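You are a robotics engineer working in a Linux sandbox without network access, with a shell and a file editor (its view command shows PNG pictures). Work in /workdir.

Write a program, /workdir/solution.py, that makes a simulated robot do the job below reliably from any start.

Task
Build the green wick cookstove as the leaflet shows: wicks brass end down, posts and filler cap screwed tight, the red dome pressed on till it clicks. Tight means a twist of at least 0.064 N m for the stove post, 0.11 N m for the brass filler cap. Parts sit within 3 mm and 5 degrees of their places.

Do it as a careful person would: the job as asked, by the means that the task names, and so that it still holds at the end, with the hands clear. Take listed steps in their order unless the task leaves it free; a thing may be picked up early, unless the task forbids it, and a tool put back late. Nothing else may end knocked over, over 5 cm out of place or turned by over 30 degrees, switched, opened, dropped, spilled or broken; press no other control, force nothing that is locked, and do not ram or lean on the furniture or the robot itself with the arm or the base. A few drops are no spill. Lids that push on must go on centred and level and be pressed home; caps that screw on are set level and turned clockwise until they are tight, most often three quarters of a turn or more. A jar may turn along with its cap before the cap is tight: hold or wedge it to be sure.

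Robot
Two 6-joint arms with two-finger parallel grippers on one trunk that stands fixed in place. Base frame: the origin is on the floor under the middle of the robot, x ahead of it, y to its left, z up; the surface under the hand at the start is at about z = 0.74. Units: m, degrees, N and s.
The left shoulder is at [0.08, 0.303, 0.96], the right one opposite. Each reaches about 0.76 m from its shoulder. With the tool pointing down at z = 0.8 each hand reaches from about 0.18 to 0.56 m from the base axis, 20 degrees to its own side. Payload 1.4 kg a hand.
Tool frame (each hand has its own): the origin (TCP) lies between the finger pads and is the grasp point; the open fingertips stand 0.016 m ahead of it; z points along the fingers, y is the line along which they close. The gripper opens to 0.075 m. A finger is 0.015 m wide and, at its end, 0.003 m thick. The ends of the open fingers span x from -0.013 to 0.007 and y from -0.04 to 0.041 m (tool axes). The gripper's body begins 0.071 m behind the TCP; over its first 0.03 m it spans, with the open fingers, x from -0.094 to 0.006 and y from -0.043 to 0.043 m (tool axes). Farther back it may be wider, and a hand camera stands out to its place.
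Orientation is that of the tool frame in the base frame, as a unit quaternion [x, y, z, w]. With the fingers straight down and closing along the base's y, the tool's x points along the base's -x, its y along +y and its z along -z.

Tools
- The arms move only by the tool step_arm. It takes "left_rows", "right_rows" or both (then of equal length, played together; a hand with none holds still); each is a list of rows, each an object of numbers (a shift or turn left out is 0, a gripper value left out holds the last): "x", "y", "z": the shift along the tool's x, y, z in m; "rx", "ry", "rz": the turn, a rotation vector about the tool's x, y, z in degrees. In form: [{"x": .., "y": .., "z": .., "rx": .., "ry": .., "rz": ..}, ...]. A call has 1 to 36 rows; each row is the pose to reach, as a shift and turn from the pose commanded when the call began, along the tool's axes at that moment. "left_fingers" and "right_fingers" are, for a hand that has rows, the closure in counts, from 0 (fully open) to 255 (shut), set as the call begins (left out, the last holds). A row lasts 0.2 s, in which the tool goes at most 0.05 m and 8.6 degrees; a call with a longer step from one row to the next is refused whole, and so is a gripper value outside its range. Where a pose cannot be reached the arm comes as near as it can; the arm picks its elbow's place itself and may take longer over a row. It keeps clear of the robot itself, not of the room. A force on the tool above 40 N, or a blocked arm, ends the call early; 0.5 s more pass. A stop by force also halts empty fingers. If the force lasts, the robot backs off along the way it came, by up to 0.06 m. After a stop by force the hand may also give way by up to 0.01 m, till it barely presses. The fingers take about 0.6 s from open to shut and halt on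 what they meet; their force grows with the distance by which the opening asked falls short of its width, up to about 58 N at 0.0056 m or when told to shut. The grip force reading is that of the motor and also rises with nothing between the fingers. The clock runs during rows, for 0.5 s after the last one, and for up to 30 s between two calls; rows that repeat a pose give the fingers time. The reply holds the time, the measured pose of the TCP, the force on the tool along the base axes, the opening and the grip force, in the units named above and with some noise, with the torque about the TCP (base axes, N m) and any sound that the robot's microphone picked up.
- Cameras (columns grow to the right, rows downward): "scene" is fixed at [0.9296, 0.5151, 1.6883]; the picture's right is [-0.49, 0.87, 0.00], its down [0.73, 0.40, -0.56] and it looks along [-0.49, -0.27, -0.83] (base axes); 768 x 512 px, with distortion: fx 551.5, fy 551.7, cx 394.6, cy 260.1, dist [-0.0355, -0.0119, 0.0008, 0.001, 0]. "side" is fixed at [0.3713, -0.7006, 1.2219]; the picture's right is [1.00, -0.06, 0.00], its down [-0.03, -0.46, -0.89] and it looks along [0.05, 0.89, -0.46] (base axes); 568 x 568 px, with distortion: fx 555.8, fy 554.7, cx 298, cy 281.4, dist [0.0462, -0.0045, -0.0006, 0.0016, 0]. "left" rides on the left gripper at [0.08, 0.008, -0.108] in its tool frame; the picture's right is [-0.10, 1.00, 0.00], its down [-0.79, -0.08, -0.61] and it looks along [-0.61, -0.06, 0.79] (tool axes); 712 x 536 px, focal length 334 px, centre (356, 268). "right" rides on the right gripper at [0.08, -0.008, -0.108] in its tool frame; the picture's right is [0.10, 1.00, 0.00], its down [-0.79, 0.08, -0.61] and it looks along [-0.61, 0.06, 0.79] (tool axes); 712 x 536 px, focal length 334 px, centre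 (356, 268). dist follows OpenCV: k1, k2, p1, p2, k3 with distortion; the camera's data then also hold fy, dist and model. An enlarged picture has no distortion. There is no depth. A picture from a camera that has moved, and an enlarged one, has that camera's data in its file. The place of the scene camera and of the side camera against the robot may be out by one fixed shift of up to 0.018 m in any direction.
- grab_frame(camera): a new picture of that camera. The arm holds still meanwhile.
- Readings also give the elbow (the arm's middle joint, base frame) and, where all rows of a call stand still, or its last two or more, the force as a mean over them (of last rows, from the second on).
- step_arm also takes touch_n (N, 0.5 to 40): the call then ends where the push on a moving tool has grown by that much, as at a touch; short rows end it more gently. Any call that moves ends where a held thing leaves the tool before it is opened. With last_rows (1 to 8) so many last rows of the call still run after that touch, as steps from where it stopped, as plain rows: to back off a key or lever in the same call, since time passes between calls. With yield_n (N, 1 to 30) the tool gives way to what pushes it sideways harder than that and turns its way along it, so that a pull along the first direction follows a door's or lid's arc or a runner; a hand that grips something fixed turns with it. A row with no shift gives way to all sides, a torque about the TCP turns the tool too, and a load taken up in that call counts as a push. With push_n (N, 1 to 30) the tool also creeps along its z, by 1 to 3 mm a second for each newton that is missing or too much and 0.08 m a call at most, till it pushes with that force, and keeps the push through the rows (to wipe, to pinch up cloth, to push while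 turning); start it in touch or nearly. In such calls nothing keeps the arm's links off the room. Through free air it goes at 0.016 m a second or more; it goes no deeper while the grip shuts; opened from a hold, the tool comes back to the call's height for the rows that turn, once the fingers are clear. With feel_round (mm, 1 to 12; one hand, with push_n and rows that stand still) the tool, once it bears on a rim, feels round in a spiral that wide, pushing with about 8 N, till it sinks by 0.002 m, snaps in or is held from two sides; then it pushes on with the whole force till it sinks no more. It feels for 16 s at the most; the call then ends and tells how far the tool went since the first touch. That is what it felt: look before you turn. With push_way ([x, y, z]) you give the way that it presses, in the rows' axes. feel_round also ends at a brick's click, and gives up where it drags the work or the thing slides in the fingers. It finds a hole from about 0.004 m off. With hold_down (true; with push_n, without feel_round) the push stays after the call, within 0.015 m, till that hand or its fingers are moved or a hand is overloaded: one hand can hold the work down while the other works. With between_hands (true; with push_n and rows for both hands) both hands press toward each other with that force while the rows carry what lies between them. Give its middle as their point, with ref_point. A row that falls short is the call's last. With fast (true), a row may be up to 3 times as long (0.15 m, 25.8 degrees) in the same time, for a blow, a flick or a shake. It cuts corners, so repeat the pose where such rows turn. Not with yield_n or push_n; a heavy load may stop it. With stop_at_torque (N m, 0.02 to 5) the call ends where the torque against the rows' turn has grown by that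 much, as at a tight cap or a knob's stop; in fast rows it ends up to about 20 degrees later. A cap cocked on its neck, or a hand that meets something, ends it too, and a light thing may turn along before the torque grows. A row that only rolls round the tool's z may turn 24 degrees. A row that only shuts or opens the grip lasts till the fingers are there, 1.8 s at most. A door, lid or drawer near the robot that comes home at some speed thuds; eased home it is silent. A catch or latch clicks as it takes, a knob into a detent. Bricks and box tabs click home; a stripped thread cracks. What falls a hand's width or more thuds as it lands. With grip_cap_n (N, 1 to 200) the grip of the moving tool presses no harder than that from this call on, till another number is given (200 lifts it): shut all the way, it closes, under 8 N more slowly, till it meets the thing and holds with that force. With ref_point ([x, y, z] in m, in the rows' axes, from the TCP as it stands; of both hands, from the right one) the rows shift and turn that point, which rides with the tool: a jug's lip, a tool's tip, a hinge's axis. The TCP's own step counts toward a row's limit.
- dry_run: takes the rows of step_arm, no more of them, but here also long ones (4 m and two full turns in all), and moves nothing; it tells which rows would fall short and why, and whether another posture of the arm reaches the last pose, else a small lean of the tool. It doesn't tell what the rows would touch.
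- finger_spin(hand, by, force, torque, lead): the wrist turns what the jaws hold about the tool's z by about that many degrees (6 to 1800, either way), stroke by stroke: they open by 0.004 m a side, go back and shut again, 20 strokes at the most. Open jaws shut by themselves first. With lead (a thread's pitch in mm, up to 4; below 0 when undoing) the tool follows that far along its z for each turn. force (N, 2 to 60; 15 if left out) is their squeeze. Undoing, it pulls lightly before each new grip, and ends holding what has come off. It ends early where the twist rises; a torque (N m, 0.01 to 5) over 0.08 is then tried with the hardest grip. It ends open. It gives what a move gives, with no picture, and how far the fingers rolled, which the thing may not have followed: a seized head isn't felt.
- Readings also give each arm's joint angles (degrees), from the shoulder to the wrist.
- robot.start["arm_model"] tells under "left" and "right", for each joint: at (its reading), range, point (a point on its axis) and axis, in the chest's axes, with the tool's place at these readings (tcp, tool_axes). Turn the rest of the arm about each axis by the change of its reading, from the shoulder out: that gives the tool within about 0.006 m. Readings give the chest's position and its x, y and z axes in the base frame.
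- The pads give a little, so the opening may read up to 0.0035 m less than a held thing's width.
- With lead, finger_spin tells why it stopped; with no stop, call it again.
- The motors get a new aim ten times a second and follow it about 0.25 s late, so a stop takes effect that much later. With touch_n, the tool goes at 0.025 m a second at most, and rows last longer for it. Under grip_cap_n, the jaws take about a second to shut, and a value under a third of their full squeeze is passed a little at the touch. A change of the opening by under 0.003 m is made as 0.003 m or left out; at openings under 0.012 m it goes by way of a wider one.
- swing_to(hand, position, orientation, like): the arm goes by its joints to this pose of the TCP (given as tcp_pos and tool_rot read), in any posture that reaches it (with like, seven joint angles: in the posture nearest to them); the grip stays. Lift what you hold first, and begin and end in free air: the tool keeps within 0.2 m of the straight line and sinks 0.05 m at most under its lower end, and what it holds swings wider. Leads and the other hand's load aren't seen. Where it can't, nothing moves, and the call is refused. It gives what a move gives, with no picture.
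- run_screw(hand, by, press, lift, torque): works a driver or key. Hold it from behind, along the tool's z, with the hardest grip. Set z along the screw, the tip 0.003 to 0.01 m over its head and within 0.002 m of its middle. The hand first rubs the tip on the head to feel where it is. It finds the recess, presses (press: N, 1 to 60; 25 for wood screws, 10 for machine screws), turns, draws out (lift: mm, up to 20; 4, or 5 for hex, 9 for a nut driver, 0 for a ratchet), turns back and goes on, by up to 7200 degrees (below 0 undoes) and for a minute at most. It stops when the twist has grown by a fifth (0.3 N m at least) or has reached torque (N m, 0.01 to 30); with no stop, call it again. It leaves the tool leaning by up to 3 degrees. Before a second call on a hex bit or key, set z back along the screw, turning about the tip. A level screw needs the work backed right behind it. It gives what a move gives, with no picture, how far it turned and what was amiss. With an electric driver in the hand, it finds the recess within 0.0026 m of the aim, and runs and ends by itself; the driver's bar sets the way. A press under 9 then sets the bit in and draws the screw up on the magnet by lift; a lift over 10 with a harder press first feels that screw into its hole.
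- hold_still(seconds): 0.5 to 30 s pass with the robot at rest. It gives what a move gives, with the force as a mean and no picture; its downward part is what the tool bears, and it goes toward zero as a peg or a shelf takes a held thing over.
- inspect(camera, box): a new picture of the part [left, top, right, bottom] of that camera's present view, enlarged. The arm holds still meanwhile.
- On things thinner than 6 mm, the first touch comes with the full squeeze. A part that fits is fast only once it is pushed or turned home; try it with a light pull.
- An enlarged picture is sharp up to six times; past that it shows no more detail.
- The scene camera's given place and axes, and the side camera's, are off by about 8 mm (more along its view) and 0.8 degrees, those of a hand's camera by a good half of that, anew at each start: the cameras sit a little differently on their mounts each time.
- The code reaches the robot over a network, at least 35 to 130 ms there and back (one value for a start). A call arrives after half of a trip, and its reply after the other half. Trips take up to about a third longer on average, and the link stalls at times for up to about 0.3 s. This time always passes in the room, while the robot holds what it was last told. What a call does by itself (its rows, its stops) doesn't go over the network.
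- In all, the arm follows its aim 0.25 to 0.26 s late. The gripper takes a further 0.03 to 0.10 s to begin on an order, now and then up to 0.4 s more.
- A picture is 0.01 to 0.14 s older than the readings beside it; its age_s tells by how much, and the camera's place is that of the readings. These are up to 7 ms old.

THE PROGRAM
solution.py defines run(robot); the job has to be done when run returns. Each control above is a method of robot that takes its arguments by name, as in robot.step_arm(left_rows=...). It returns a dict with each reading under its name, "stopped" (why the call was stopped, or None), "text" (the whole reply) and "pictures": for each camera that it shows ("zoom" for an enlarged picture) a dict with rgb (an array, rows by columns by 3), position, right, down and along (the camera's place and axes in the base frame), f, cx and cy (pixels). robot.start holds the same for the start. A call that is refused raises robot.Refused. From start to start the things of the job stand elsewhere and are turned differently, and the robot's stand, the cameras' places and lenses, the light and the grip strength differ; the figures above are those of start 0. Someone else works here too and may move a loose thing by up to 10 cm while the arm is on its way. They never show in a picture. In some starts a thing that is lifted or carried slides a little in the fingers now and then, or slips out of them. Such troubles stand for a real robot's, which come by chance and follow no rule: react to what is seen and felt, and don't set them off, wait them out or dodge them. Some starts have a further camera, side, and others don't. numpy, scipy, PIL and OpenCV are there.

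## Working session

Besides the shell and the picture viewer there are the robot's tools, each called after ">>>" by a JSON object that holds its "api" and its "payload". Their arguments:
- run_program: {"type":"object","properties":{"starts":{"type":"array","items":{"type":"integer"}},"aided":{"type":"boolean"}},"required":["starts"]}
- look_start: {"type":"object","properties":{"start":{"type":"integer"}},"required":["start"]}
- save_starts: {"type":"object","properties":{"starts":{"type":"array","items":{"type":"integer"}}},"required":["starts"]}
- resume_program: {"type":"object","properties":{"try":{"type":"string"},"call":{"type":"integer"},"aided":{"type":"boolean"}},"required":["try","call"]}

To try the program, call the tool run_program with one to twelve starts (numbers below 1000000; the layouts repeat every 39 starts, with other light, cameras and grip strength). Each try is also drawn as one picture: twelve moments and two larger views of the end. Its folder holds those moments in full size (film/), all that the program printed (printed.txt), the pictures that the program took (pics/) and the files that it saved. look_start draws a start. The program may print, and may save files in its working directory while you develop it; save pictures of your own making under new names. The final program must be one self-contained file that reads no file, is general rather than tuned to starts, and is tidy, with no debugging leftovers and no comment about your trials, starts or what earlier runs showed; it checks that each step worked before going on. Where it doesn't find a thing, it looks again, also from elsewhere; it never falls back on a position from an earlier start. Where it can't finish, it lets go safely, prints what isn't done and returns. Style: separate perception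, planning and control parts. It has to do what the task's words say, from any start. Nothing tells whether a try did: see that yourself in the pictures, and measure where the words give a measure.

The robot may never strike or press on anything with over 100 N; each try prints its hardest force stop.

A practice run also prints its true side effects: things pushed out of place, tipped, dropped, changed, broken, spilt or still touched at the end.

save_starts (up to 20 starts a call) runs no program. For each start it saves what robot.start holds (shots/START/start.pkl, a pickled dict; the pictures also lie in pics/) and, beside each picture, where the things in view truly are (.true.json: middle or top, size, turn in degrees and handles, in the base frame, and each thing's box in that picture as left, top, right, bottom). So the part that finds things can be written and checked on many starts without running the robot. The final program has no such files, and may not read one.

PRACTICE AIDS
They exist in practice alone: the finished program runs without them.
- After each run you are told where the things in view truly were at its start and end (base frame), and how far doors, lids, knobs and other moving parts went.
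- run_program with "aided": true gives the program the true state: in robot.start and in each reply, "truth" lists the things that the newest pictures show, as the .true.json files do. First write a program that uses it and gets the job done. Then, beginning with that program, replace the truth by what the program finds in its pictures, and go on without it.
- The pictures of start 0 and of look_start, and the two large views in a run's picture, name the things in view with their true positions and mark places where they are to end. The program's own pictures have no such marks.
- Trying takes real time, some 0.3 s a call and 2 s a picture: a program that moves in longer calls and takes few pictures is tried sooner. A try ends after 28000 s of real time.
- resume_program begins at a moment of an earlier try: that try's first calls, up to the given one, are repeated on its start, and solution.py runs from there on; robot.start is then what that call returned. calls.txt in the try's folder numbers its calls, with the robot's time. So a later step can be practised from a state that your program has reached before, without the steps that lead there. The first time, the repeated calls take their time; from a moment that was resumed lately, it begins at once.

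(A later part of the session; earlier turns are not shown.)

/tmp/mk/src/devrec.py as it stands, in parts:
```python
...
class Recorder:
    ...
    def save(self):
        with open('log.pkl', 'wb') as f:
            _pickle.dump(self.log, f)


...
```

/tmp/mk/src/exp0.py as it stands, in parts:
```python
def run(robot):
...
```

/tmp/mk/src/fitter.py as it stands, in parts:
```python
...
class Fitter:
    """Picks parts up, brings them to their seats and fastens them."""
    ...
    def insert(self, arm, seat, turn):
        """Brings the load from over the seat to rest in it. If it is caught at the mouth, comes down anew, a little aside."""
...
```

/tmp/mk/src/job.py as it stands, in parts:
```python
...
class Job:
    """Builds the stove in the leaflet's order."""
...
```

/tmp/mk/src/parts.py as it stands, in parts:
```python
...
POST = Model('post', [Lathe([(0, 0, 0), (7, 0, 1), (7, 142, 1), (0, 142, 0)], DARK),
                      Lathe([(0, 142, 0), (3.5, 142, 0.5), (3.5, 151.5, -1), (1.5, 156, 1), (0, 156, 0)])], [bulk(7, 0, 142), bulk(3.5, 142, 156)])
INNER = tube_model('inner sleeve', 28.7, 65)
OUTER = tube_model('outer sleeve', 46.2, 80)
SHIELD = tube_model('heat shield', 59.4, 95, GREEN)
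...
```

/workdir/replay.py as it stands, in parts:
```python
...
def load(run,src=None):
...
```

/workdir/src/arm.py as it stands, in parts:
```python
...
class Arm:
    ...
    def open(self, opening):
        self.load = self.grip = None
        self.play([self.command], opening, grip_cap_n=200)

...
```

```bash
cd /workdir; python rep.py 031 | cut -c1-400; for s in 6 12; do grep -A4 "held" runs/031_start$s/dev.txt | grep "held\|obs \(red\|fill\|flame\|wick \)" | cut -c1-130 | head -24; done; grep -h heard runs/031*/dev.txt | cut -c1-200
```

```text
== runs/031_start12 
 [31 STAGE flame spreader [ 0.47 -0.28]] |31 flame spreader R 0.1 16 50 ?spr:.04 [33 TROUBLE the flame spreader is not where it should be] [37 FOUND AGAIN flame spreader [395.55 102.57] [369.86  18.79]] |37 flame spreader R 0.15 20 50 -> 0.1 -0.4 0.4
 [69 TOW tank left [ 76. -44.] 19 [(([0.55, 0.09]), -96), (([0.43, 0.05]), -129)]] [85 FOUND AGAIN tank [438.68  49.56] [438.59  44.31]] [85 TOWED [-4.23  6.97  0.    0.    0.    1.72] [0.44 0.05] -127] [85 STAGE red dome [ 0.37 -0.3 ]] |85 red dome R 2.64 0 -40 -> 0.9 -0.5 0.5
 |114 red dome R 1.4 28 0 ?tan:.46 ?tan:.41 ?tan:.22 -> 0.0 -0.1 0.2
 |156 filler cap L 0.56 20 -10 -> 0.1 0.4 0.2
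 |190 wick L 0.3 20 -5 -> 0.5 -0.1 0.1 |219 wick L 0.31 20 -4 -> 0.3 -0.1 0.4 |249 wick L 0.48 16 6 -> 0.5 0.0 0.1
== runs/031_start6 
 [30 STAGE flame spreader [ 0.49 -0.03]] |30 flame spreader L 0.21 20 -10 ?spr:.02 [33 TROUBLE the flame spreader is not where it should be] [37 FOUND AGAIN flame spreader [408.98 163.79] [359.48 232.8 ]] |37 flame spreader L 0.21 20 -20 -> 0.5 -0.1 0.4
 [67 STAGE red dome [0.49 0.33]] |67 red dome L 0.39 16 -10 -> 0.9 -0.1 0.3
 [97 STAGE filler cap [0.53 0.49]] |97 filler cap L 0.4 16 -30 -> 0.1 0.5 0.4
 [126 TOW tank left [80. 46.] 19 [(([0.59, 0.15]), 94), (([0.44, 0.15]), 146)]] [145 FOUND AGAIN tank [439.74 148.6 ] [439.2  148.61]] [145 TOWED [-1.96  2.96  0.    0.    0.   -1.51] [0.44 0.15] 145] |145 red dome L 0.56 20 0 -> 0.2 -0.2 0.3
 |180 filler cap L 1.1 12 20 -> 0.0 0.2 1.1
 |212 wick L 0.27 16 8 -> 0.1 -0.0 0.2 |245 wick L 0.34 16 8 -> 0.5 -0.1 0.3 |275 wick L 0.44 16 8 -> 0.2 -0.0 0.3
[49 42 163] held [-0.4   0.02  0.93  0.16 -0.09  0.26]
[54 43 176] obs flame spreader f897 score 0.81 n235 [-0.1  -0.05  0.05 -0.22  0.12  0.  ]
[54 43 176] obs flame spreader f1467 score 0.74 n122 [ 0.95  3.91 -5.81 -0.01  0.47  0.15]
[79 47 218] held [-0.62 -0.06 -0.    0.19  0.51  0.21]
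[83 47 230] obs red dome f769 score 0.91 n88 [ 0.42 -0.08 -0.39  0.05  0.02  0.  ]
[83 47 230] obs red dome f1193 score 0.90 n51 [-2.98  4.83  6.64  0.21 -0.96  0.2 ]
[108 51 278] held [-0.29  0.05  1.21 -0.29 -0.46 -0.25]
[113 51 293] obs filler cap f821 score 0.91 n63 [-0.02 -0.01 -0.06  0.13  0.4   0.  ]
[113 51 293] obs filler cap f1409 score 0.87 n32 [ 2.83  3.25  4.74  0.28 -0.95  0.21]
[155 59 369] held [-0.66 -0.02  0.27  0.1   0.18 -0.08]
[159 60 383] obs red dome f600 score 0.88 n67 [-1.06  0.51 -1.14  0.18  0.98  0.15]
[159 61 383] obs red dome f787 score 0.91 n17 [-0.17  1.93  1.64 -1.01 -0.86 -0.11]
[190 63 436] held [-0.74  0.42 -0.    0.13 -0.37 -0.18]
[194 64 445] obs filler cap f445 score 0.87 n34 [ 0.9   1.17 -0.21  0.9  -1.26 -0.1 ]
[194 64 445] obs filler cap f689 score 0.91 n25 [-0.53  0.05  0.92 -0.99  0.4  -0.03]
[224 68 494] held [-0.49  0.68 -1.19  0.14 -0.11  0.04]
[228 69 503] obs wick f515 score 0.83 n46 [-0.79 -0.13  0.88 -0.67  0.27 -0.05]
[228 69 503] obs wick f729 score 0.87 n45 [ 0.53  1.98  1.97  0.82 -0.16 -0.04]
[256 71 552] held [-0.44  0.2  -0.82 -0.36 -0.16 -0.21]
[259 73 560] obs wick f523 score 0.83 n48 [-1.02 -0.04  0.74  0.21  0.18 -0.09]
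[259 73 560] obs wick f745 score 0.84 n48 [ 0.47  2.84  1.82  0.17 -0.16  0.  ]
[289 76 610] held [-0.45  0.43  0.14 -0.26 -0.18  0.15]
[292 77 617] obs wick f540 score 0.80 n47 [ 0.52  0.38  1.13  0.14 -0.18 -0.06]
[292 77 617] obs wick f705 score 0.92 n43 [ 1.81  1.25  1.09  0.04 -1.39 -0.  ]
[51 43 162] held [-0.01  0.08 -0.01  0.04  0.04  0.09]
[55 44 174] obs flame spreader f718 score 0.66 n225 [-0.05  0.04  0.01  0.12  0.07 -0.  ]
[55 44 174] obs flame spreader f1398 score 0.75 n178 [ 2.05 -3.93  5.14  0.37 -0.18 -0.35]
[95 61 266] held [ 0.18 -0.2   1.1  -0.27 -0.22  0.19]
[99 62 276] obs red dome f900 score 0.82 n108 [ 0.13 -0.1  -0.34  0.09  0.11 -0.  ]
[99 62 276] obs red dome f1177 score 0.95 n48 [-1.57 -0.62  6.47 -1.08 -0.28 -0.06]
[126 63 309] held [-0.18  0.08  0.14  0.02 -0.01 -0.1 ]
[131 65 330] obs red dome f558 score 0.84 n66 [-0.34 -0.65  1.24  0.07  0.83 -0.14]
[131 65 330] obs red dome f606 score 0.96 n17 [-0.63  0.86  1.07  0.84 -0.85  0.26]
[170 70 397] held [-1.06 -0.06  0.78 -0.26 -0.74 -0.04]
[175 71 414] obs filler cap f579 score 0.79 n51 [-0.87 -0.01 -0.12 -0.55  0.55 -0.04]
[175 71 414] obs filler cap f729 score 0.55 n14 [ 2.58  4.25  4.43  2.31 -2.5  -0.36]
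[200 74 453] held [-0.21 -0.35 -0.25 -0.1  -0.2  -0.02]
[204 75 461] obs wick f437 score 0.79 n44 [-0.   -0.49 -0.37  0.15  0.4   0.12]
[204 75 461] obs wick f745 score 0.78 n45 [ 0.37  1.4   1.33 -0.26 -0.22 -0.04]
[229 79 509] held [-0.06 -0.93  0.08 -0.47 -0.25  0.2 ]
[234 81 528] obs wick f448 score 0.82 n43 [-0.15 -0.07  0.01 -0.07  0.25  0.1 ]
[234 81 528] obs wick f738 score 0.83 n41 [ 1.8   1.02  2.69  0.64 -0.31 -0.22]
[259 84 571] held [ 0.4  -1.43  0.15 -0.46 -0.45 -0.21]
[262 85 578] obs wick f521 score 0.84 n47 [ 0.87 -0.36  0.9  -0.26  0.26  0.11]
[262 85 578] obs wick f695 score 0.90 n41 [ 2.23  3.27  1.38  0.95 -2.24  0.06]
[151 67 367] f15 miss [-1.19 -1.48 -4.17  0.17  0.1 ] F [-2.9 -2.3 24.2] w19.8  ['heard: snap']
[175 62 410] f9 miss [-1.75 -0.02 -0.8   0.53 -0.  ] F [-0.3  1.5 18.5] w19.8  ['heard: snap']
```

```bash
cd /workdir && python - <<'EOF'
import pickle,numpy as np,sys
sys.path.insert(0,'src'); from kin import *
from scipy.spatial.transform import Rotation as R
for s in (5,6,9,10,11,12,15,17):
    log=[l for l in pickle.load(open(f'runs/030_start{s}/log.pkl','rb')) if l[0]=='step_arm']
    print(s,[(round(np.degrees(np.arccos(-R.from_quat(r['left_tool_rot']).as_matrix()[2,2]))),round(r['left_grip_width']*1e3,1),round(r['left_grasp_force']),round(r['left_wrist_force'][2]-log[i-1][2]['left_wrist_force'][2],1)) for i,(n,k,r,p) in enumerate(log) if k.get('left_fingers')==255])
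EOF
cat > src/exp23.py <<'EOF'
def test(robot):
    job = Job(robot)
    Job.to_do = lambda self: [INNER, OUTER, POST, SHIELD][len(self.done):]
    Fitter.tighten = lambda *a: None
    Job.arrange = lambda *a: None
    job.run()
EOF
python build.py devrec exp0 exp23
```

```text
5 [(20, 0.8, 60, 0.4), (20, 0.0, 45, -0.6), (20, 1.4, 60, 0.7), (32, 0.0, 44, 1.2)]
6 [(28, 2.3, 54, 0.7), (32, 1.6, 54, 0.5), (32, 1.4, 54, 2.0), (32, 2.5, 54, 2.0)]
9 [(32, 1.1, 60, 0.5), (28, 0.0, 32, -0.3), (32, 2.0, 59, 2.2), (16, 0.0, 44, 0.6)]
10 [(20, 2.2, 57, 2.1), (32, 1.6, 59, 2.1), (20, 2.6, 59, 0.5), (33, 2.6, 59, 0.9)]
11 [(24, 2.0, 60, -0.3), (20, 2.3, 60, 1.3), (24, 0.7, 60, -0.3), (20, 2.6, 60, 1.4)]
12 [(43, 3.4, 50, 1.6), (36, 2.7, 50, 5.2), (40, 3.0, 50, -0.6), (32, 2.7, 50, 2.2)]
15 [(20, 2.3, 56, 0.3), (36, 2.8, 56, -1.4), (25, 2.3, 56, 0.4), (36, 2.8, 56, 2.4)]
17 [(16, 2.3, 59, 2.2), (36, 2.1, 59, -0.8), (20, 1.2, 59, 1.4), (36, 2.1, 59, -0.6)]
2304 solution.py
```

>>> {"api": "run_program", "payload": {"starts": [6,12], "aided": true}}

```text
start 6: the program ran to its end; ended at 282 s after 205 calls; force stops 0; side effects: none; picture: runs/032_start6/film.png
truly, at the start (base frame, m): green stove tank middle [0.583, 0.152, 0.792], turned 95.0 degrees; stove wick middle [0.397, 0.452, 0.783], turned -111.0 degrees; stove wick middle [0.384, 0.418, 0.783], turned -111.0 degrees; stove wick middle [0.371, 0.385, 0.783], turned -111.0 degrees; stove wick middle [0.358, 0.351, 0.783], turned -111.0 degrees; stove wick middle [0.435, 0.438, 0.783], turned -111.0 degrees; stove wick middle [0.421, 0.404, 0.783], turned -111.0 degrees; stove wick middle [0.408, 0.37, 0.783], turned -111.0 degrees; stove wick middle [0.395, 0.337, 0.783], turned -111.0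 degrees; inner burner sleeve middle [0.395, 0.61, 0.772], turned 67.0 degrees; outer burner sleeve middle [0.544, 0.609, 0.78], turned 104.0 degrees; green heat shield middle [0.61, 0.391, 0.787], turned 25.0 degrees; flame spreader middle [0.361, 0.239, 0.754], turned 62.0 degrees; black pot ring middle [0.582, -0.182, 0.752], turned -44.0 degrees; stove post middle [0.364, 0.006, 0.826], turned -88.0 degrees; stove post middle [0.366, -0.039, 0.826], turned -88.0 degrees
truly, at the end (base frame, m): green stove tank middle [0.583, 0.153, 0.792], turned 95.0 degrees; stove wick middle [0.397, 0.452, 0.783], turned -111.0 degrees; stove wick middle [0.384, 0.418, 0.783], turned -111.0 degrees; stove wick middle [0.371, 0.385, 0.783], turned -111.0 degrees; stove wick middle [0.358, 0.351, 0.783], turned -111.0 degrees; stove wick middle [0.435, 0.438, 0.783], turned -111.0 degrees; stove wick middle [0.421, 0.404, 0.783], turned -111.0 degrees; stove wick middle [0.408, 0.37, 0.783], turned -111.0 degrees; stove wick middle [0.395, 0.337, 0.783], turned -111.0 degrees; inner burner sleeve middle [0.584, 0.153, 0.867], turned 12.0 degrees; outer burner sleeve middle [0.583, 0.154, 0.875], turned 32.0 degrees; green heat shield middle [0.584, 0.152, 0.882], turned -12.0 degrees; flame spreader middle [0.361, 0.239, 0.754], turned 62.0 degrees; black pot ring middle [0.582, -0.182, 0.752], turned -44.0 degrees; stove post middle [0.364, 0.006, 0.826], turned -88.0 degrees; stove post middle [0.366, -0.039, 0.826], turned -88.0 degrees

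start 12: the program ran to its end; ended at 212 s after 159 calls; force stops 0; side effects: ks post3 on the floor; picture: runs/032_start12/film.png
truly, at the start (base frame, m): green stove tank middle [0.561, 0.082, 0.792], turned -97.0 degrees; stove wick middle [0.463, 0.369, 0.783], turned -115.0 degrees; stove wick middle [0.448, 0.336, 0.783], turned -115.0 degrees; stove wick middle [0.432, 0.304, 0.783], turned -115.0 degrees; stove wick middle [0.417, 0.271, 0.783], turned -115.0 degrees; stove wick middle [0.499, 0.352, 0.783], turned -115.0 degrees; stove wick middle [0.484, 0.319, 0.783], turned -115.0 degrees; stove wick middle [0.469, 0.287, 0.783], turned -115.0 degrees; stove wick middle [0.453, 0.254, 0.783], turned -115.0 degrees; inner burner sleeve middle [0.44, 0.458, 0.772], turned -100.0 degrees; outer burner sleeve middle [0.616, 0.489, 0.78], turned 45.0 degrees; green heat shield middle [0.682, 0.321, 0.787], turned -124.0 degrees; flame spreader middle [0.38, 0.014, 0.754], turned 76.0 degrees; black pot ring middle [0.668, -0.223, 0.752], turned 65.0 degrees; stove post middle [0.404, -0.103, 0.826], turned -112.0 degrees; stove post middle [0.387, -0.145, 0.826], turned -112.0 degrees
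truly, at the end (base frame, m): green stove tank middle [0.562, 0.082, 0.792], turned -97.0 degrees; stove wick middle [0.463, 0.369, 0.783], turned -115.0 degrees; stove wick middle [0.448, 0.336, 0.783], turned -115.0 degrees; stove wick middle [0.432, 0.304, 0.783], turned -115.0 degrees; stove wick middle [0.417, 0.271, 0.783], turned -115.0 degrees; stove wick middle [0.499, 0.352, 0.783], turned -115.0 degrees; stove wick middle [0.484, 0.319, 0.783], turned -115.0 degrees; stove wick middle [0.469, 0.287, 0.783], turned -115.0 degrees; stove wick middle [0.453, 0.254, 0.783], turned -115.0 degrees; inner burner sleeve middle [0.562, 0.082, 0.867], turned -157.0 degrees; outer burner sleeve middle [0.561, 0.082, 0.875], turned 13.0 degrees; green heat shield middle [0.682, 0.321, 0.787], turned -124.0 degrees; flame spreader middle [0.38, 0.014, 0.754], turned 76.0 degrees; black pot ring middle [0.668, -0.223, 0.752], turned 65.0 degrees; stove post middle [0.404, -0.103, 0.826], turned -112.0 degrees; stove post middle [0.387, -0.145, 0.826], turned -112.0 degrees
y", line 2010, in persist
    return action()
  File "solution.py", line 2017, in <lambda>
    self.persist(part, lambda: self.place(self.holder(part) or self.pick(part, seat), seat))
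                               ~~~~~~~~~~^^^^^^^^^^^^^^^^^^^^^^^^^^^^^^^^^^^^^^^^^^^^^^^^^^
  File "solution.py", line 1990, in place
    self.check(arm, part, seat, height)
    ~~~~~~~~~~^^^^^^^^^^^^^^^^^^^^^^^^^
  File "solution.py", line 1974, in check
    raise Unseen(part)
<run_path>.Unseen: the post is not where it should be

During handling of the above exception, another exception occurred:

Traceback (most recent call last):
  File "solution.py", line 2288, in run
    test(robot)
    ~~~~^^^^^^^
  File "solution.py", line 2304, in test
    job.run()
    ~~~~~~~^^
  File "solution.py", line 2177, in run
    self.assemble()
    ~~~~~~~~~~~~~^^
  File "solution.py", line 2147, in assemble
    self.fitter.fit(part, seat)
    ~~~~~~~~~~~~~~~^^^^^^^^^^^^
  File "solution.py", line 2065, in fit
    self.move(part, seat)
    ~~~~~~~~~^^^^^^^^^^^^
  File "solution.py", line 2017, in move
    self.persist(part, lambda: self.place(self.holder(part) or self.pick(part, seat), seat))
    ~~~~~~~~~~~~^^^^^^^^^^^^^^^^^^^^^^^^^^^^^^^^^^^^^^^^^^^^^^^^^^^^^^^^^^^^^^^^^^^^^^^^^^^^
  File "solution.py", line 2014, in persist
    self.recover(part, trouble)
    ~~~~~~~~~~~~^^^^^^^^^^^^^^^
  File "solution.py", line 2004, in recover
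    self.cell.find_again(trouble.thing)
    ~~~~~~~~~~~~~~~~~~~~^^^^^^^^^^^^^^^
  File "solution.py", line 1752, in find_again
    place = self.hunt(thing.model, [last] + sorted(self.LOOKOUTS, key=lambda spot: np.linalg.norm(spot - last)),
  File "solution.py", line 1744, in hunt
    place = self.eyes.search([self.eyes.view(arm)], model, spot[:2] - 0.22, spot[:2] + 0.22, **options)
  File "solution.py", line 1606, in search
    offers = sorted(((likeness, t, view) for view in views for likeness, t in propose(view, MARKS[model], low, high)
  File "solution.py", line 1606, in <genexpr>
    offers = sorted(((likeness, t, view) for view in views for likeness, t in propose(view, MARKS[model], low, high)
                                                                                            ~~~~~^^^^^^^
KeyError: <<run_path>.Model object at 0x7fb0101096d0>
```

```bash
cd /workdir; python rep.py 032 | cut -c1-500; grep -A3 "held" runs/032_start12/dev.txt | grep -v "obs tank" | cut -c1-130 | head -24; sed -n '/PLAN post/,$p' runs/032_start12/dev.txt | cut -c1-170 | tail -42; ls runs/032_start12/pics | tail -14 | tr '\n' ' '
```

```text
== runs/032_start12 line 1606, in <genexpr>
    offers = sorted(((likeness, t, view) for view in views for likeness, t in propose(view, MARKS[model], low, high)
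                                                                                            ~~~~~^^^^^^^
KeyError: <<run_path>.Model object at 0x7fb0101096d0>
 |31 inner sleeve L 0.46 28 30 -> 0.8 -0.3 0.6
 |68 outer sleeve L 1.3 32 30 -> 0.6 -0.5 0.3
 |106 post L 3.01 44 -42 ?pos:.04 ?pos:.16 ?pos:.04 ?pos:.19 -> 0.0 0.0 0.0 UNSEEN
 [156 TROUBLE the post is not where it should be]
== runs/032_start6 
 |30 inner sleeve L 0.58 28 40 -> 1.2 0.0 0.4
 |66 outer sleeve L 1.51 36 30 -> 1.0 -0.3 0.4
 |98 post L 1.4 36 -59 [138 HOP post] -> 0.3 -0.4 0.1
 |169 heat shield L 2.32 40 0 -> 1.6 -0.8 0.6

[41 40 133] held [-1.19 -1.26  1.04 -0.21  0.09 -0.38]
[47 41 155] obs inner sleeve f508 score 0.76 n253 [ 1.02  0.24  2.64 -0.21 -0.33  0.15]
--
[82 44 208] held [ 7.6   3.52  0.9  -0.68 -1.13  4.94]
[86 45 218] obs outer sleeve f546 score 0.78 n328 [ 0.96  0.66  2.38 -0.18 -0.48  0.32]
--
[118 54 280] held [ 1.2   3.52 -0.41  1.12 -0.52  0.03]
[123 55 298] obs post f334 score 0.82 n58 [-0.43 -0.49  0.07 -0.12  0.04 -0.01]
[118 54 280] held [ 1.2   3.52 -0.41  1.12 -0.52  0.03]
[123 55 298] obs tank f334 score 0.00 n0 [0. 0. 0. 0. 0. 0.]
[123 55 298] obs tank f517 score 0.74 n302 [-0.46 -0.63 -0.67 -0.05  0.17  0.59]
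[123 55 298] obs post f334 score 0.82 n58 [-0.43 -0.49  0.07 -0.12  0.04 -0.01]
[123 55 298] obs post f517 score 0.86 n52 [11.39  6.05 -7.36  0.07 -0.16  0.58]
[124 55 300] drop 19.5 miss [-6.08  4.36 27.93  0.73 -0.13] F [ 3.3 -1.1 -0.8] w12.2  
[125 55 301] drop 4.2 miss [-2.43  1.06 23.18  0.44 -0.01] F [ 2.9 -0.6 -0.9] w12.2  
[126 55 302] drop 4.5 miss [-2.81  1.07 18.22  0.59 -0.07] F [ 3.3 -1.6 -1.1] w12.2  
[129 56 308] obs tank f493 score 0.00 n0 [0. 0. 0. 0. 0. 0.]
[129 56 308] obs tank f877 score 0.62 n190 [ 0.06  0.17  0.38  0.1   0.04 -0.01]
[129 56 308] obs post f493 score 0.95 n36 [-0.51 -0.93  0.26  0.13 -0.05  0.02]
[129 56 308] obs post f877 score 0.90 n86 [-0.66 -3.13  1.29 -0.38 -0.51 -0.07]
[130 56 310] drop 2.4 miss [-0.87 -1.04 16.5   0.61  0.08] F [ 2.9 -1.6 -1.1] w12.2  
[131 56 311] drop 2.4 miss [ 0.26 -1.38 14.84  0.11  0.29] F [ 4.1 -1.1 -0.7] w12.2  
[132 56 313] drop 2.4 miss [ 0.23 -0.72 11.8   0.22  0.32] F [ 4.7 -0.8  0.4] w12.2  
[133 56 314] drop 2.4 miss [ 0.27 -0.53  9.14  0.21  0.32] F [ 3.3 -1.7 -0.5] w12.2  
[134 56 316] drop 7.5 miss [ 2.3  -0.92  6.89 -0.26  0.52] F [ 0.  -1.5  4. ] w12.2  
[137 57 322] obs tank f495 score 0.00 n0 [0. 0. 0. 0. 0. 0.]
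[137 57 322] obs tank f927 score 0.60 n174 [-0.03  0.16  0.06  0.03  0.01 -0.  ]
[137 57 322] obs post f495 score 0.94 n21 [-0.01 -0.48  0.02  0.07 -0.14  0.01]
[137 57 322] obs post f927 score 0.90 n87 [-1.95 -2.5   0.37 -0.14 -0.24 -0.09]
[138 57 327] drop 0.0 miss [ 4.74 -0.97  8.57 -0.54  0.18] F [ 3.8 -1.4  3.2] w12.2  
[139 57 330] drop 0.4 miss [ 1.4  -2.73  7.96  0.05  0.63] F [ 1.9 -0.4  3.7] w12.2  
[140 57 333] drop 0.0 miss [ 0.48 -0.75  7.63  0.07  0.4 ] F [-2.   1.3 -1.5] w12.2  
[141 57 336] drop 6.0 miss [ 0.55 -0.59  6.63  0.02  0.27] F [-0.2  0.2  3.7] w12.2  
[144 57 343] obs tank f496 score 0.00 n0 [0. 0. 0. 0. 0. 0.]
[144 57 343] obs tank f927 score 0.61 n176 [-0.07  0.19 -0.02  0.03  0.01 -0.  ]
[144 58 343] obs post f496 score 0.94 n19 [ 0.38 -0.04 -0.02  0.07 -0.22  0.  ]
[144 58 343] obs post f927 score 0.91 n82 [ 1.5  -1.26 -0.5  -0.04 -0.27  0.08]
[145 58 347] drop 0.0 miss [ 3.39 -0.81  6.49 -0.24  0.36] F [-0.8  1.4  1.8] w12.2  
[146 58 351] drop 0.4 miss [ 4.46 -0.9   6.71 -0.49  0.47] F [-1.8  0.4 -0.1] w12.2  
[147 58 353] drop 5.1 miss [ 4.25 -1.15  5.83 -0.59  0.22] F [ 1.6 -0.8  7.5] w12.2  
[152 58 362] obs tank f720 score 0.00 n0 [0. 0. 0. 0. 0. 0.]
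[152 58 362] obs tank f951 score 0.68 n167 [-0.19 -0.17  0.11 -0.02  0.04  0.  ]
[152 59 362] obs post f720 score 0.04 n112 [-1.35  1.61 -1.7   1.97 -1.24 -0.44]
[152 59 362] obs post f951 score 0.16 n133 [ 2.37 -0.11 -0.9   1.25 -1.21  1.23]
[156 59 370] obs tank f436 score 0.63 n88 [-6.15 -0.19  0.23 -0.17  0.1   0.6 ]
[156 59 370] obs tank f627 score 0.75 n357 [ 0.82 -0.18 -0.09 -0.04  0.03 -0.03]
[156 60 370] obs post f436 score 0.04 n53 [ 6.31 -0.94 -1.19 -1.31  0.86  0.67]
[156 60 370] obs post f627 score 0.19 n94 [-0.6   0.12 -0.57  0.33 -0.42  0.03]
[156 60 370] SEATED post False [0. 0. 0.]
[156 60 370] TROUBLE the post is not where it should be
166_zoom.json 166_zoom.png 167_zoom.json 167_zoom.png 174_zoom.json 174_zoom.png 175_zoom.json 175_zoom.png 179_zoom.json 179_zoom.png 180_zoom.json 180_zoom.png 183_left.json 183_left.png 
```

```bash
cd /workdir && python show.py runs/032_start12 129 144 152 && python -c "
from PIL import Image
im=Image.open('v/m.png'); im.resize((im.width*3//4,im.height*3//4)).save('v/m.png')"; sed -n '/PLAN post/,$p' runs/032_start6/dev.txt | grep drop | cut -c1-100 | head -22
```

```text
129 runs/032_start12/pics/149_zoom.png [('tank', 0.0), ('post', 0.95)]
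129 runs/032_start12/pics/150_zoom.png [('tank', 0.62), ('post', 0.9)]
144 runs/032_start12/pics/166_zoom.png [('tank', 0.0), ('post', 0.94)]
144 runs/032_start12/pics/167_zoom.png [('tank', 0.61), ('post', 0.91)]
152 runs/032_start12/pics/174_zoom.png [('tank', 0.0), ('post', 0.04)]
152 runs/032_start12/pics/175_zoom.png [('tank', 0.68), ('post', 0.16)]
[117 50 297] drop 21.4 miss [-1.78  0.2  31.58 -0.75  0.56] F [ 1.4 -0.6 -0.2] w12.2  
[118 50 298] drop 7.9 miss [-0.45  0.8  24.82 -0.36  0.51] F [ 1.3 -1.   0. ] w12.2  
[119 50 300] drop 6.1 miss [-0.    0.56 17.78  0.1   0.2 ] F [ 1.4 -0.5  0.6] w12.2  
[123 51 306] drop 2.4 miss [-1.71 -0.18 13.07  0.52  0.06] F [ 1.6 -0.2  0.8] w12.2  
[124 51 308] drop 0.5 miss [-1.67  0.16  9.59  0.53  0.14] F [-1.3  0.2 -3.7] w12.2  
[125 51 310] drop 2.4 miss [-0.4   0.49  9.32 -0.1   0.07] F [ 2.2 -0.5  2.2] w12.2  
[126 51 312] drop 2.4 miss [-0.22 -0.02  8.73  0.    0.05] F [-4.3 -0.2 -0.1] w12.2  
[127 51 314] drop 7.1 miss [ 0.8   0.08  6.95 -0.3   0.09] F [-8.4  0.7  6.9] w12.2  
[131 51 324] drop 0.0 miss [ 0.54  0.16  9.1  -0.49 -0.3 ] F [-1.2  0.4 10.1] w12.0  
[132 51 327] drop 0.0 miss [-0.76  0.89  8.98  0.24 -0.11] F [-2.4  0.3  9.8] w12.0  
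[133 51 331] drop 0.0 miss [-0.22  0.68  9.05  0.06  0.06] F [-1.9  0.6 10.4] w12.0  
[137 52 342] drop 0.0 miss [-0.56 -0.54  8.53  0.05 -0.03] F [-1.7  0.6 10.7] w12.0  
[138 52 345] drop 0.0 miss [-0.93 -0.7   8.61  0.28  0.12] F [-1.2  0.6  9.4] w12.0  
[139 52 348] drop 0.0 miss [ 1.53  2.91  8.16 -0.05 -0.04] F [-6.5 -0.5  3.7] w11.5  
[144 52 359] drop 3.7 miss [ 2.76 -0.23 20.51 -0.44  0.24] F [ 4.2 -0.1 -0.8] w11.5  
[145 52 360] drop 1.8 miss [ 0.2   0.46 19.34  0.07  0.06] F [-2.9 -0.3 -2.1] w11.5  
[149 53 367] drop 2.4 miss [ 0.44  0.13 17.8  -0.21 -0.08] F [-0.9 -0.6 -0.3] w11.5  
[150 53 369] drop 2.4 miss [-1.64  0.62 11.62  0.36  0.26] F [ 4.3 -0.5 -1.1] w11.5  
[151 53 371] drop 2.4 miss [-0.73  0.54 10.52  0.23  0.07] F [-3.8  0.3 -1.5] w11.5  
[152 53 372] drop 2.4 miss [-1.05  0.4   8.14  0.34  0.14] F [ 1.7 -0.4 -0.2] w11.5  
[153 53 374] drop 6.5 miss [ 0.91 -0.17  5.94 -0.37  0.26] F [ 1.4 -1.4  6.8] w11.5  
[157 53 383] drop 0.0 miss [ 0.36 -0.61  5.3  -0.26  0.06] F [-2.5  0.1  6.3] w11.5  
```

View /workdir/v/m.png

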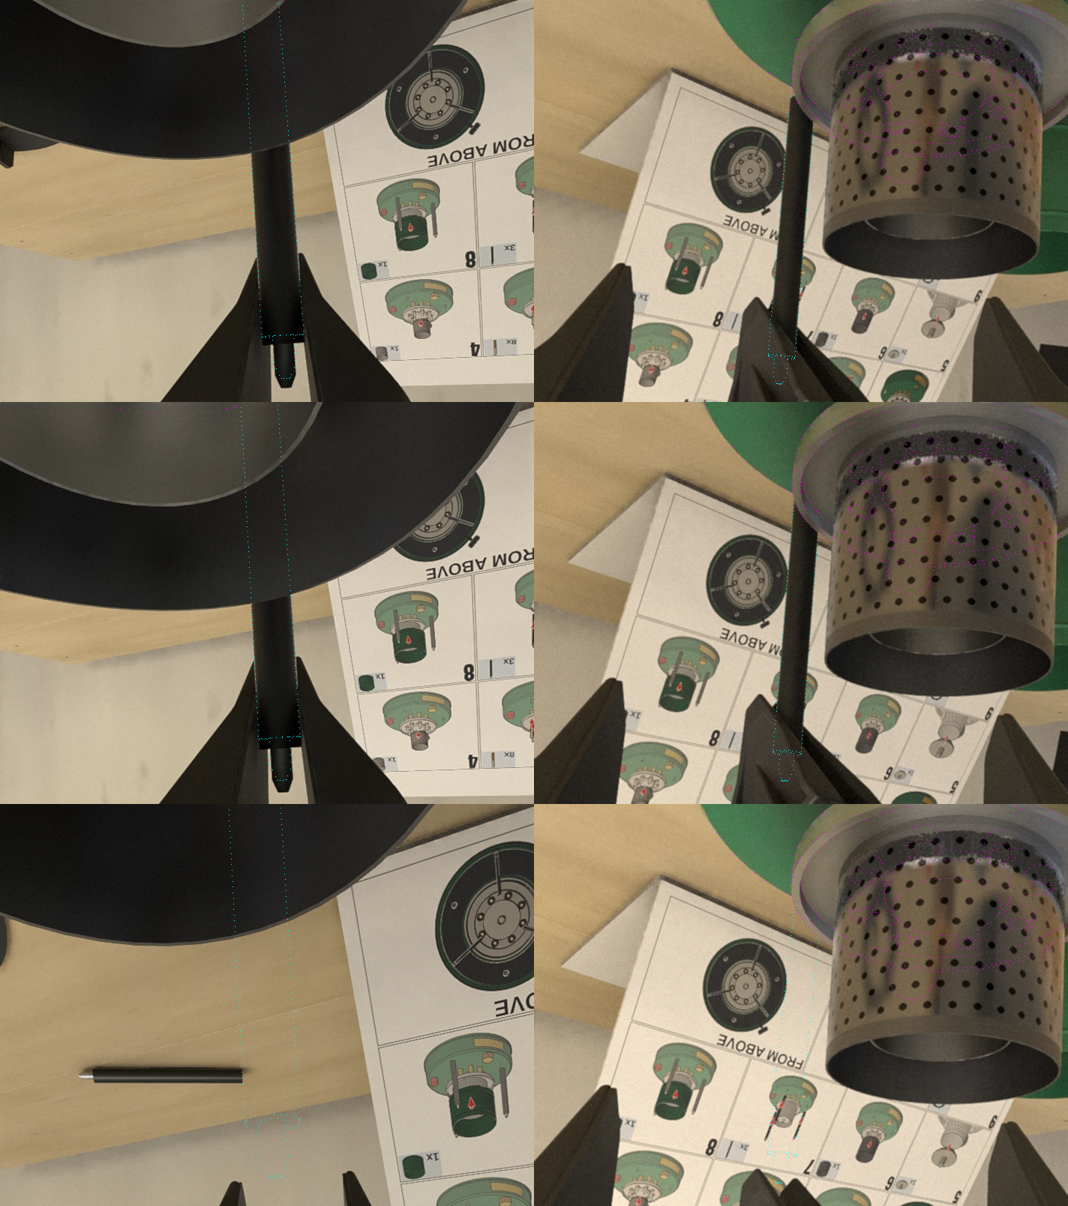

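```bash
cd /workdir && sed -n '/PLAN post/,$p' runs/032_start12/dev.txt | cut -c1-170 | head -9; python show.py runs/032_start12 110 112 118 123 && python -c "
from PIL import Image
im=Image.open('v/m.png'); im.crop((0,0,1424,1072)).save('v/m.png')"; sed -n 60,180p src/shapes.py
```

```text
[106 53 253] PLAN post left 3.01 44 -42
[109 53 265] obs post block f752 score 0.83 n137 [-3.52 -2.8   1.67 -0.61  0.66  0.23]
[109 53 265] obs post f752 score 0.89 n128 [-3.83 -1.77  3.36 -0.66  1.22  0.04]
[112 53 268] obs post f745 score 0.80 n141 [ 1.92  0.61  2.04 -0.06  0.15  0.11]
[115 53 272] at grip w26.2 F [ 1.7 -0.2  0. ] T [0.03 0.01 0.02] [ 0.49  0.03  1.21 -0.33 -0.01  0.02]  
[116 53 275] gripped w12.2 F [0.  0.7 1.1] T [ 0.04  0.04 -0.01] [ 0.42 -0.24  0.22 -0.28 -0.06 -0.04]  
[118 54 280] obs post f488 score 0.97 n87 [ 0.7   2.89 -0.27  0.96 -0.29 -0.01]
[118 54 280] held [ 1.2   3.52 -0.41  1.12 -0.52  0.03]
[123 55 298] obs tank f334 score 0.00 n0 [0. 0. 0. 0. 0. 0.]
112 runs/032_start12/pics/131_zoom.png [('post', 0.8)]
118 runs/032_start12/pics/138_zoom.png [('post', 0.97)]
123 runs/032_start12/pics/143_left.png [('tank', 0.0), ('post', 0.82)]
123 runs/032_start12/pics/144_zoom.png [('tank', 0.74), ('post', 0.86)]
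    def edges(self, eye, gap):
        e = eye - self.at
        found = []
        for i, ((r, z), weight) in enumerate(zip(self.rz, self.weight)):
            if weight == 0 or r == 0:
                continue
            n = int(np.clip(2 * np.pi * r / gap, 10, 160))
            a = (np.arange(n) + 0.5) * 2 * np.pi / n
            radial = np.c_[np.cos(a), np.sin(a), np.zeros(n)]
            pair = [(i - 1) % len(self.normal), i % len(self.normal)]
            facing = [self.normal[k, 0] * (radial @ e) + self.normal[k, 1] * e[2] > self.level[k] for k in pair]
            outline = facing[0] != facing[1]
            out = self.normal[pair].sum(axis=0)
            ring = Edges(self.at + r * radial + z * UP, radial[:, [1, 0, 2]] * [-1, 1, 0], out[0] * radial + out[1] * UP,
                         abs(weight), outline[:, None] * self.step)
            found.append(ring[outline | (facing[0] & (weight > 0))])
        for k, (nr, nz) in enumerate(self.normal):
            cosine = (self.level[k] - nz * e[2]) / (nr * np.hypot(e[0], e[1]) + 1e-12)
            if self.sides and nr > 0.5 and abs(cosine) < 1:
                for a in np.arctan2(e[1], e[0]) + np.arccos(cosine) * np.array([-1, 1]):
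                    radial = np.array([np.cos(a), np.sin(a), 0.0])
                    ends = [self.at + r * radial + z * UP for r, z in self.rz[k:k + 2]]
                    found.append(line_edges(*ends, nr * radial + nz * UP, self.sides, self.step, gap))
        return found

    def hides(self, eye, points):
        hidden = np.zeros(len(points), bool)
        if not self.solid:
            return hidden
        p = points - self.at
        d = eye - points
        d = d / np.linalg.norm(d, axis=1)[:, None]
        aa, bb, cc = d[:, 0] ** 2 + d[:, 1] ** 2, p[:, 0] * d[:, 0] + p[:, 1] * d[:, 1], p[:, 0] ** 2 + p[:, 1] ** 2
        near = np.flatnonzero(cc - np.minimum(bb, 0) ** 2 / (aa + 1e-12) < (self.rz[:, 0].max() + 1e-6) ** 2)
        if len(near) == 0:
            return hidden
        aa, bb, cc, pz, dz = (v[near, None] for v in (aa, bb, cc, p[:, 2], d[:, 2]))
        nr, nz = self.normal.T
        k0, k1 = self.level - nz * pz, nz * dz
        a, b, c = nr ** 2 * aa - k1 ** 2, nr ** 2 * bb + k0 * k1, nr ** 2 * cc - k0 ** 2
        spread = np.where(nr == 0, 0.0, b * b - a * c)
        run = np.diff(self.rz, axis=0)
        for sign in (-1, 1):
            t = (-b + sign * np.sqrt(np.abs(spread))) / (a + 1e-18)
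            dr, dh = np.sqrt(np.abs(aa * t * t + 2 * bb * t + cc)) - self.rz[:-1, 0], pz + t * dz - self.rz[:-1, 1]
            share = (dr * run[:, 0] + dh * run[:, 1]) / np.sum(run ** 2, axis=1)
            hit = (spread >= 0) & (t > 0.7 * MM) & (share >= 0) & (share <= 1) & (np.abs(dr * nr + dh * nz) < 1e-5)
            hidden[near] |= hit.any(axis=1)
        return hidden


class Spot(Lathe):
    """A flat round patch, such as the mouth of a hole, whose colour steps all round."""

    def __init__(self, radius, height, step, at=(0, 0), weight=1.0):
        super().__init__([(radius, height - 0.1, 0), (radius, height, weight), (0, height, 0)], step, at, 0, False)

    def edges(self, eye, gap):
        return [Edges(e.point, e.along, (e.point - self.at) * [1, 1, 0], e.weight, self.step) for e in super().edges(eye, gap)]


class Hull:
    """A convex solid given by its corners in mm."""

    def __init__(self, corners, step=ANY, weight=1.0, crease=0.0):
        self.corners = np.array(corners, float) * MM
        self.step, self.weight, self.crease = np.array(step, float), weight, crease
        hull = ConvexHull(self.corners)
        self.planes = hull.equations
        self.lines = [(np.intersect1d(hull.simplices[i], hull.simplices[k]), i, k)
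                      for i, around in enumerate(hull.neighbors) for k in around
                      if i < k and self.planes[i, :3] @ self.planes[k, :3] < 0.9999]

    def edges(self, eye, gap):
        facing = self.planes[:, :3] @ eye + self.planes[:, 3] > 0
        found = []
        for ends, i, k in self.lines:
            outline = facing[i] != facing[k]
            weight = self.weight if outline else self.crease * facing[i]
            if weight:
                found.append(line_edges(*self.corners[ends], self.planes[i, :3] + self.planes[k, :3], weight, self.step * outline, gap))
        return found

    def hides(self, eye, points):
        d = eye - points
        rate = d / np.linalg.norm(d, axis=1)[:, None] @ self.planes[:, :3].T
        t = -(points @ self.planes[:, :3].T + self.planes[:, 3]) / np.where(rate == 0, 1e-12, rate)
        enter, leave = np.where(rate < 0, t, 0).max(axis=1), np.where(rate >= 0, t, np.inf).min(axis=1)
        return (leave > enter + 0.7 * MM) & (enter < np.linalg.norm(d, axis=1))


class Wire:
    """A chain of straight outline edges (corners in mm) that hides nothing."""

    def __init__(self, corners, out, step):
        self.corners, self.out, self.step = np.array(corners, float) * MM, np.array(out, float), step

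    def edges(self, eye, gap):
        return [line_edges(a, b, self.out, 1.0, self.step, gap / 2) for a, b in zip(self.corners, self.corners[1:])]

    def hides(self, eye, points):
        return np.zeros(len(points), bool)


def box(x, y, z, turn=0.0, **style):
    return Hull([rot_z(turn) @ [a, b, c] for a in x for b in y for c in z], **style)


def polar(radius, degrees):
    return radius * np.array([np.cos(np.radians(degrees)), np.sin(np.radians(degrees))])


def hidden_by(bodies, eye, points):
    """Which points lie behind any of the bodies, each given as (solids, pose)."""
    hidden = np.zeros(len(points), bool)
    for solids, t in bodies:
        back = inv(t)
        e, p = apply(back, eye), apply(back, points)
        for solid in solids:
            hidden |= solid.hides(e, p)
    return hidden
```

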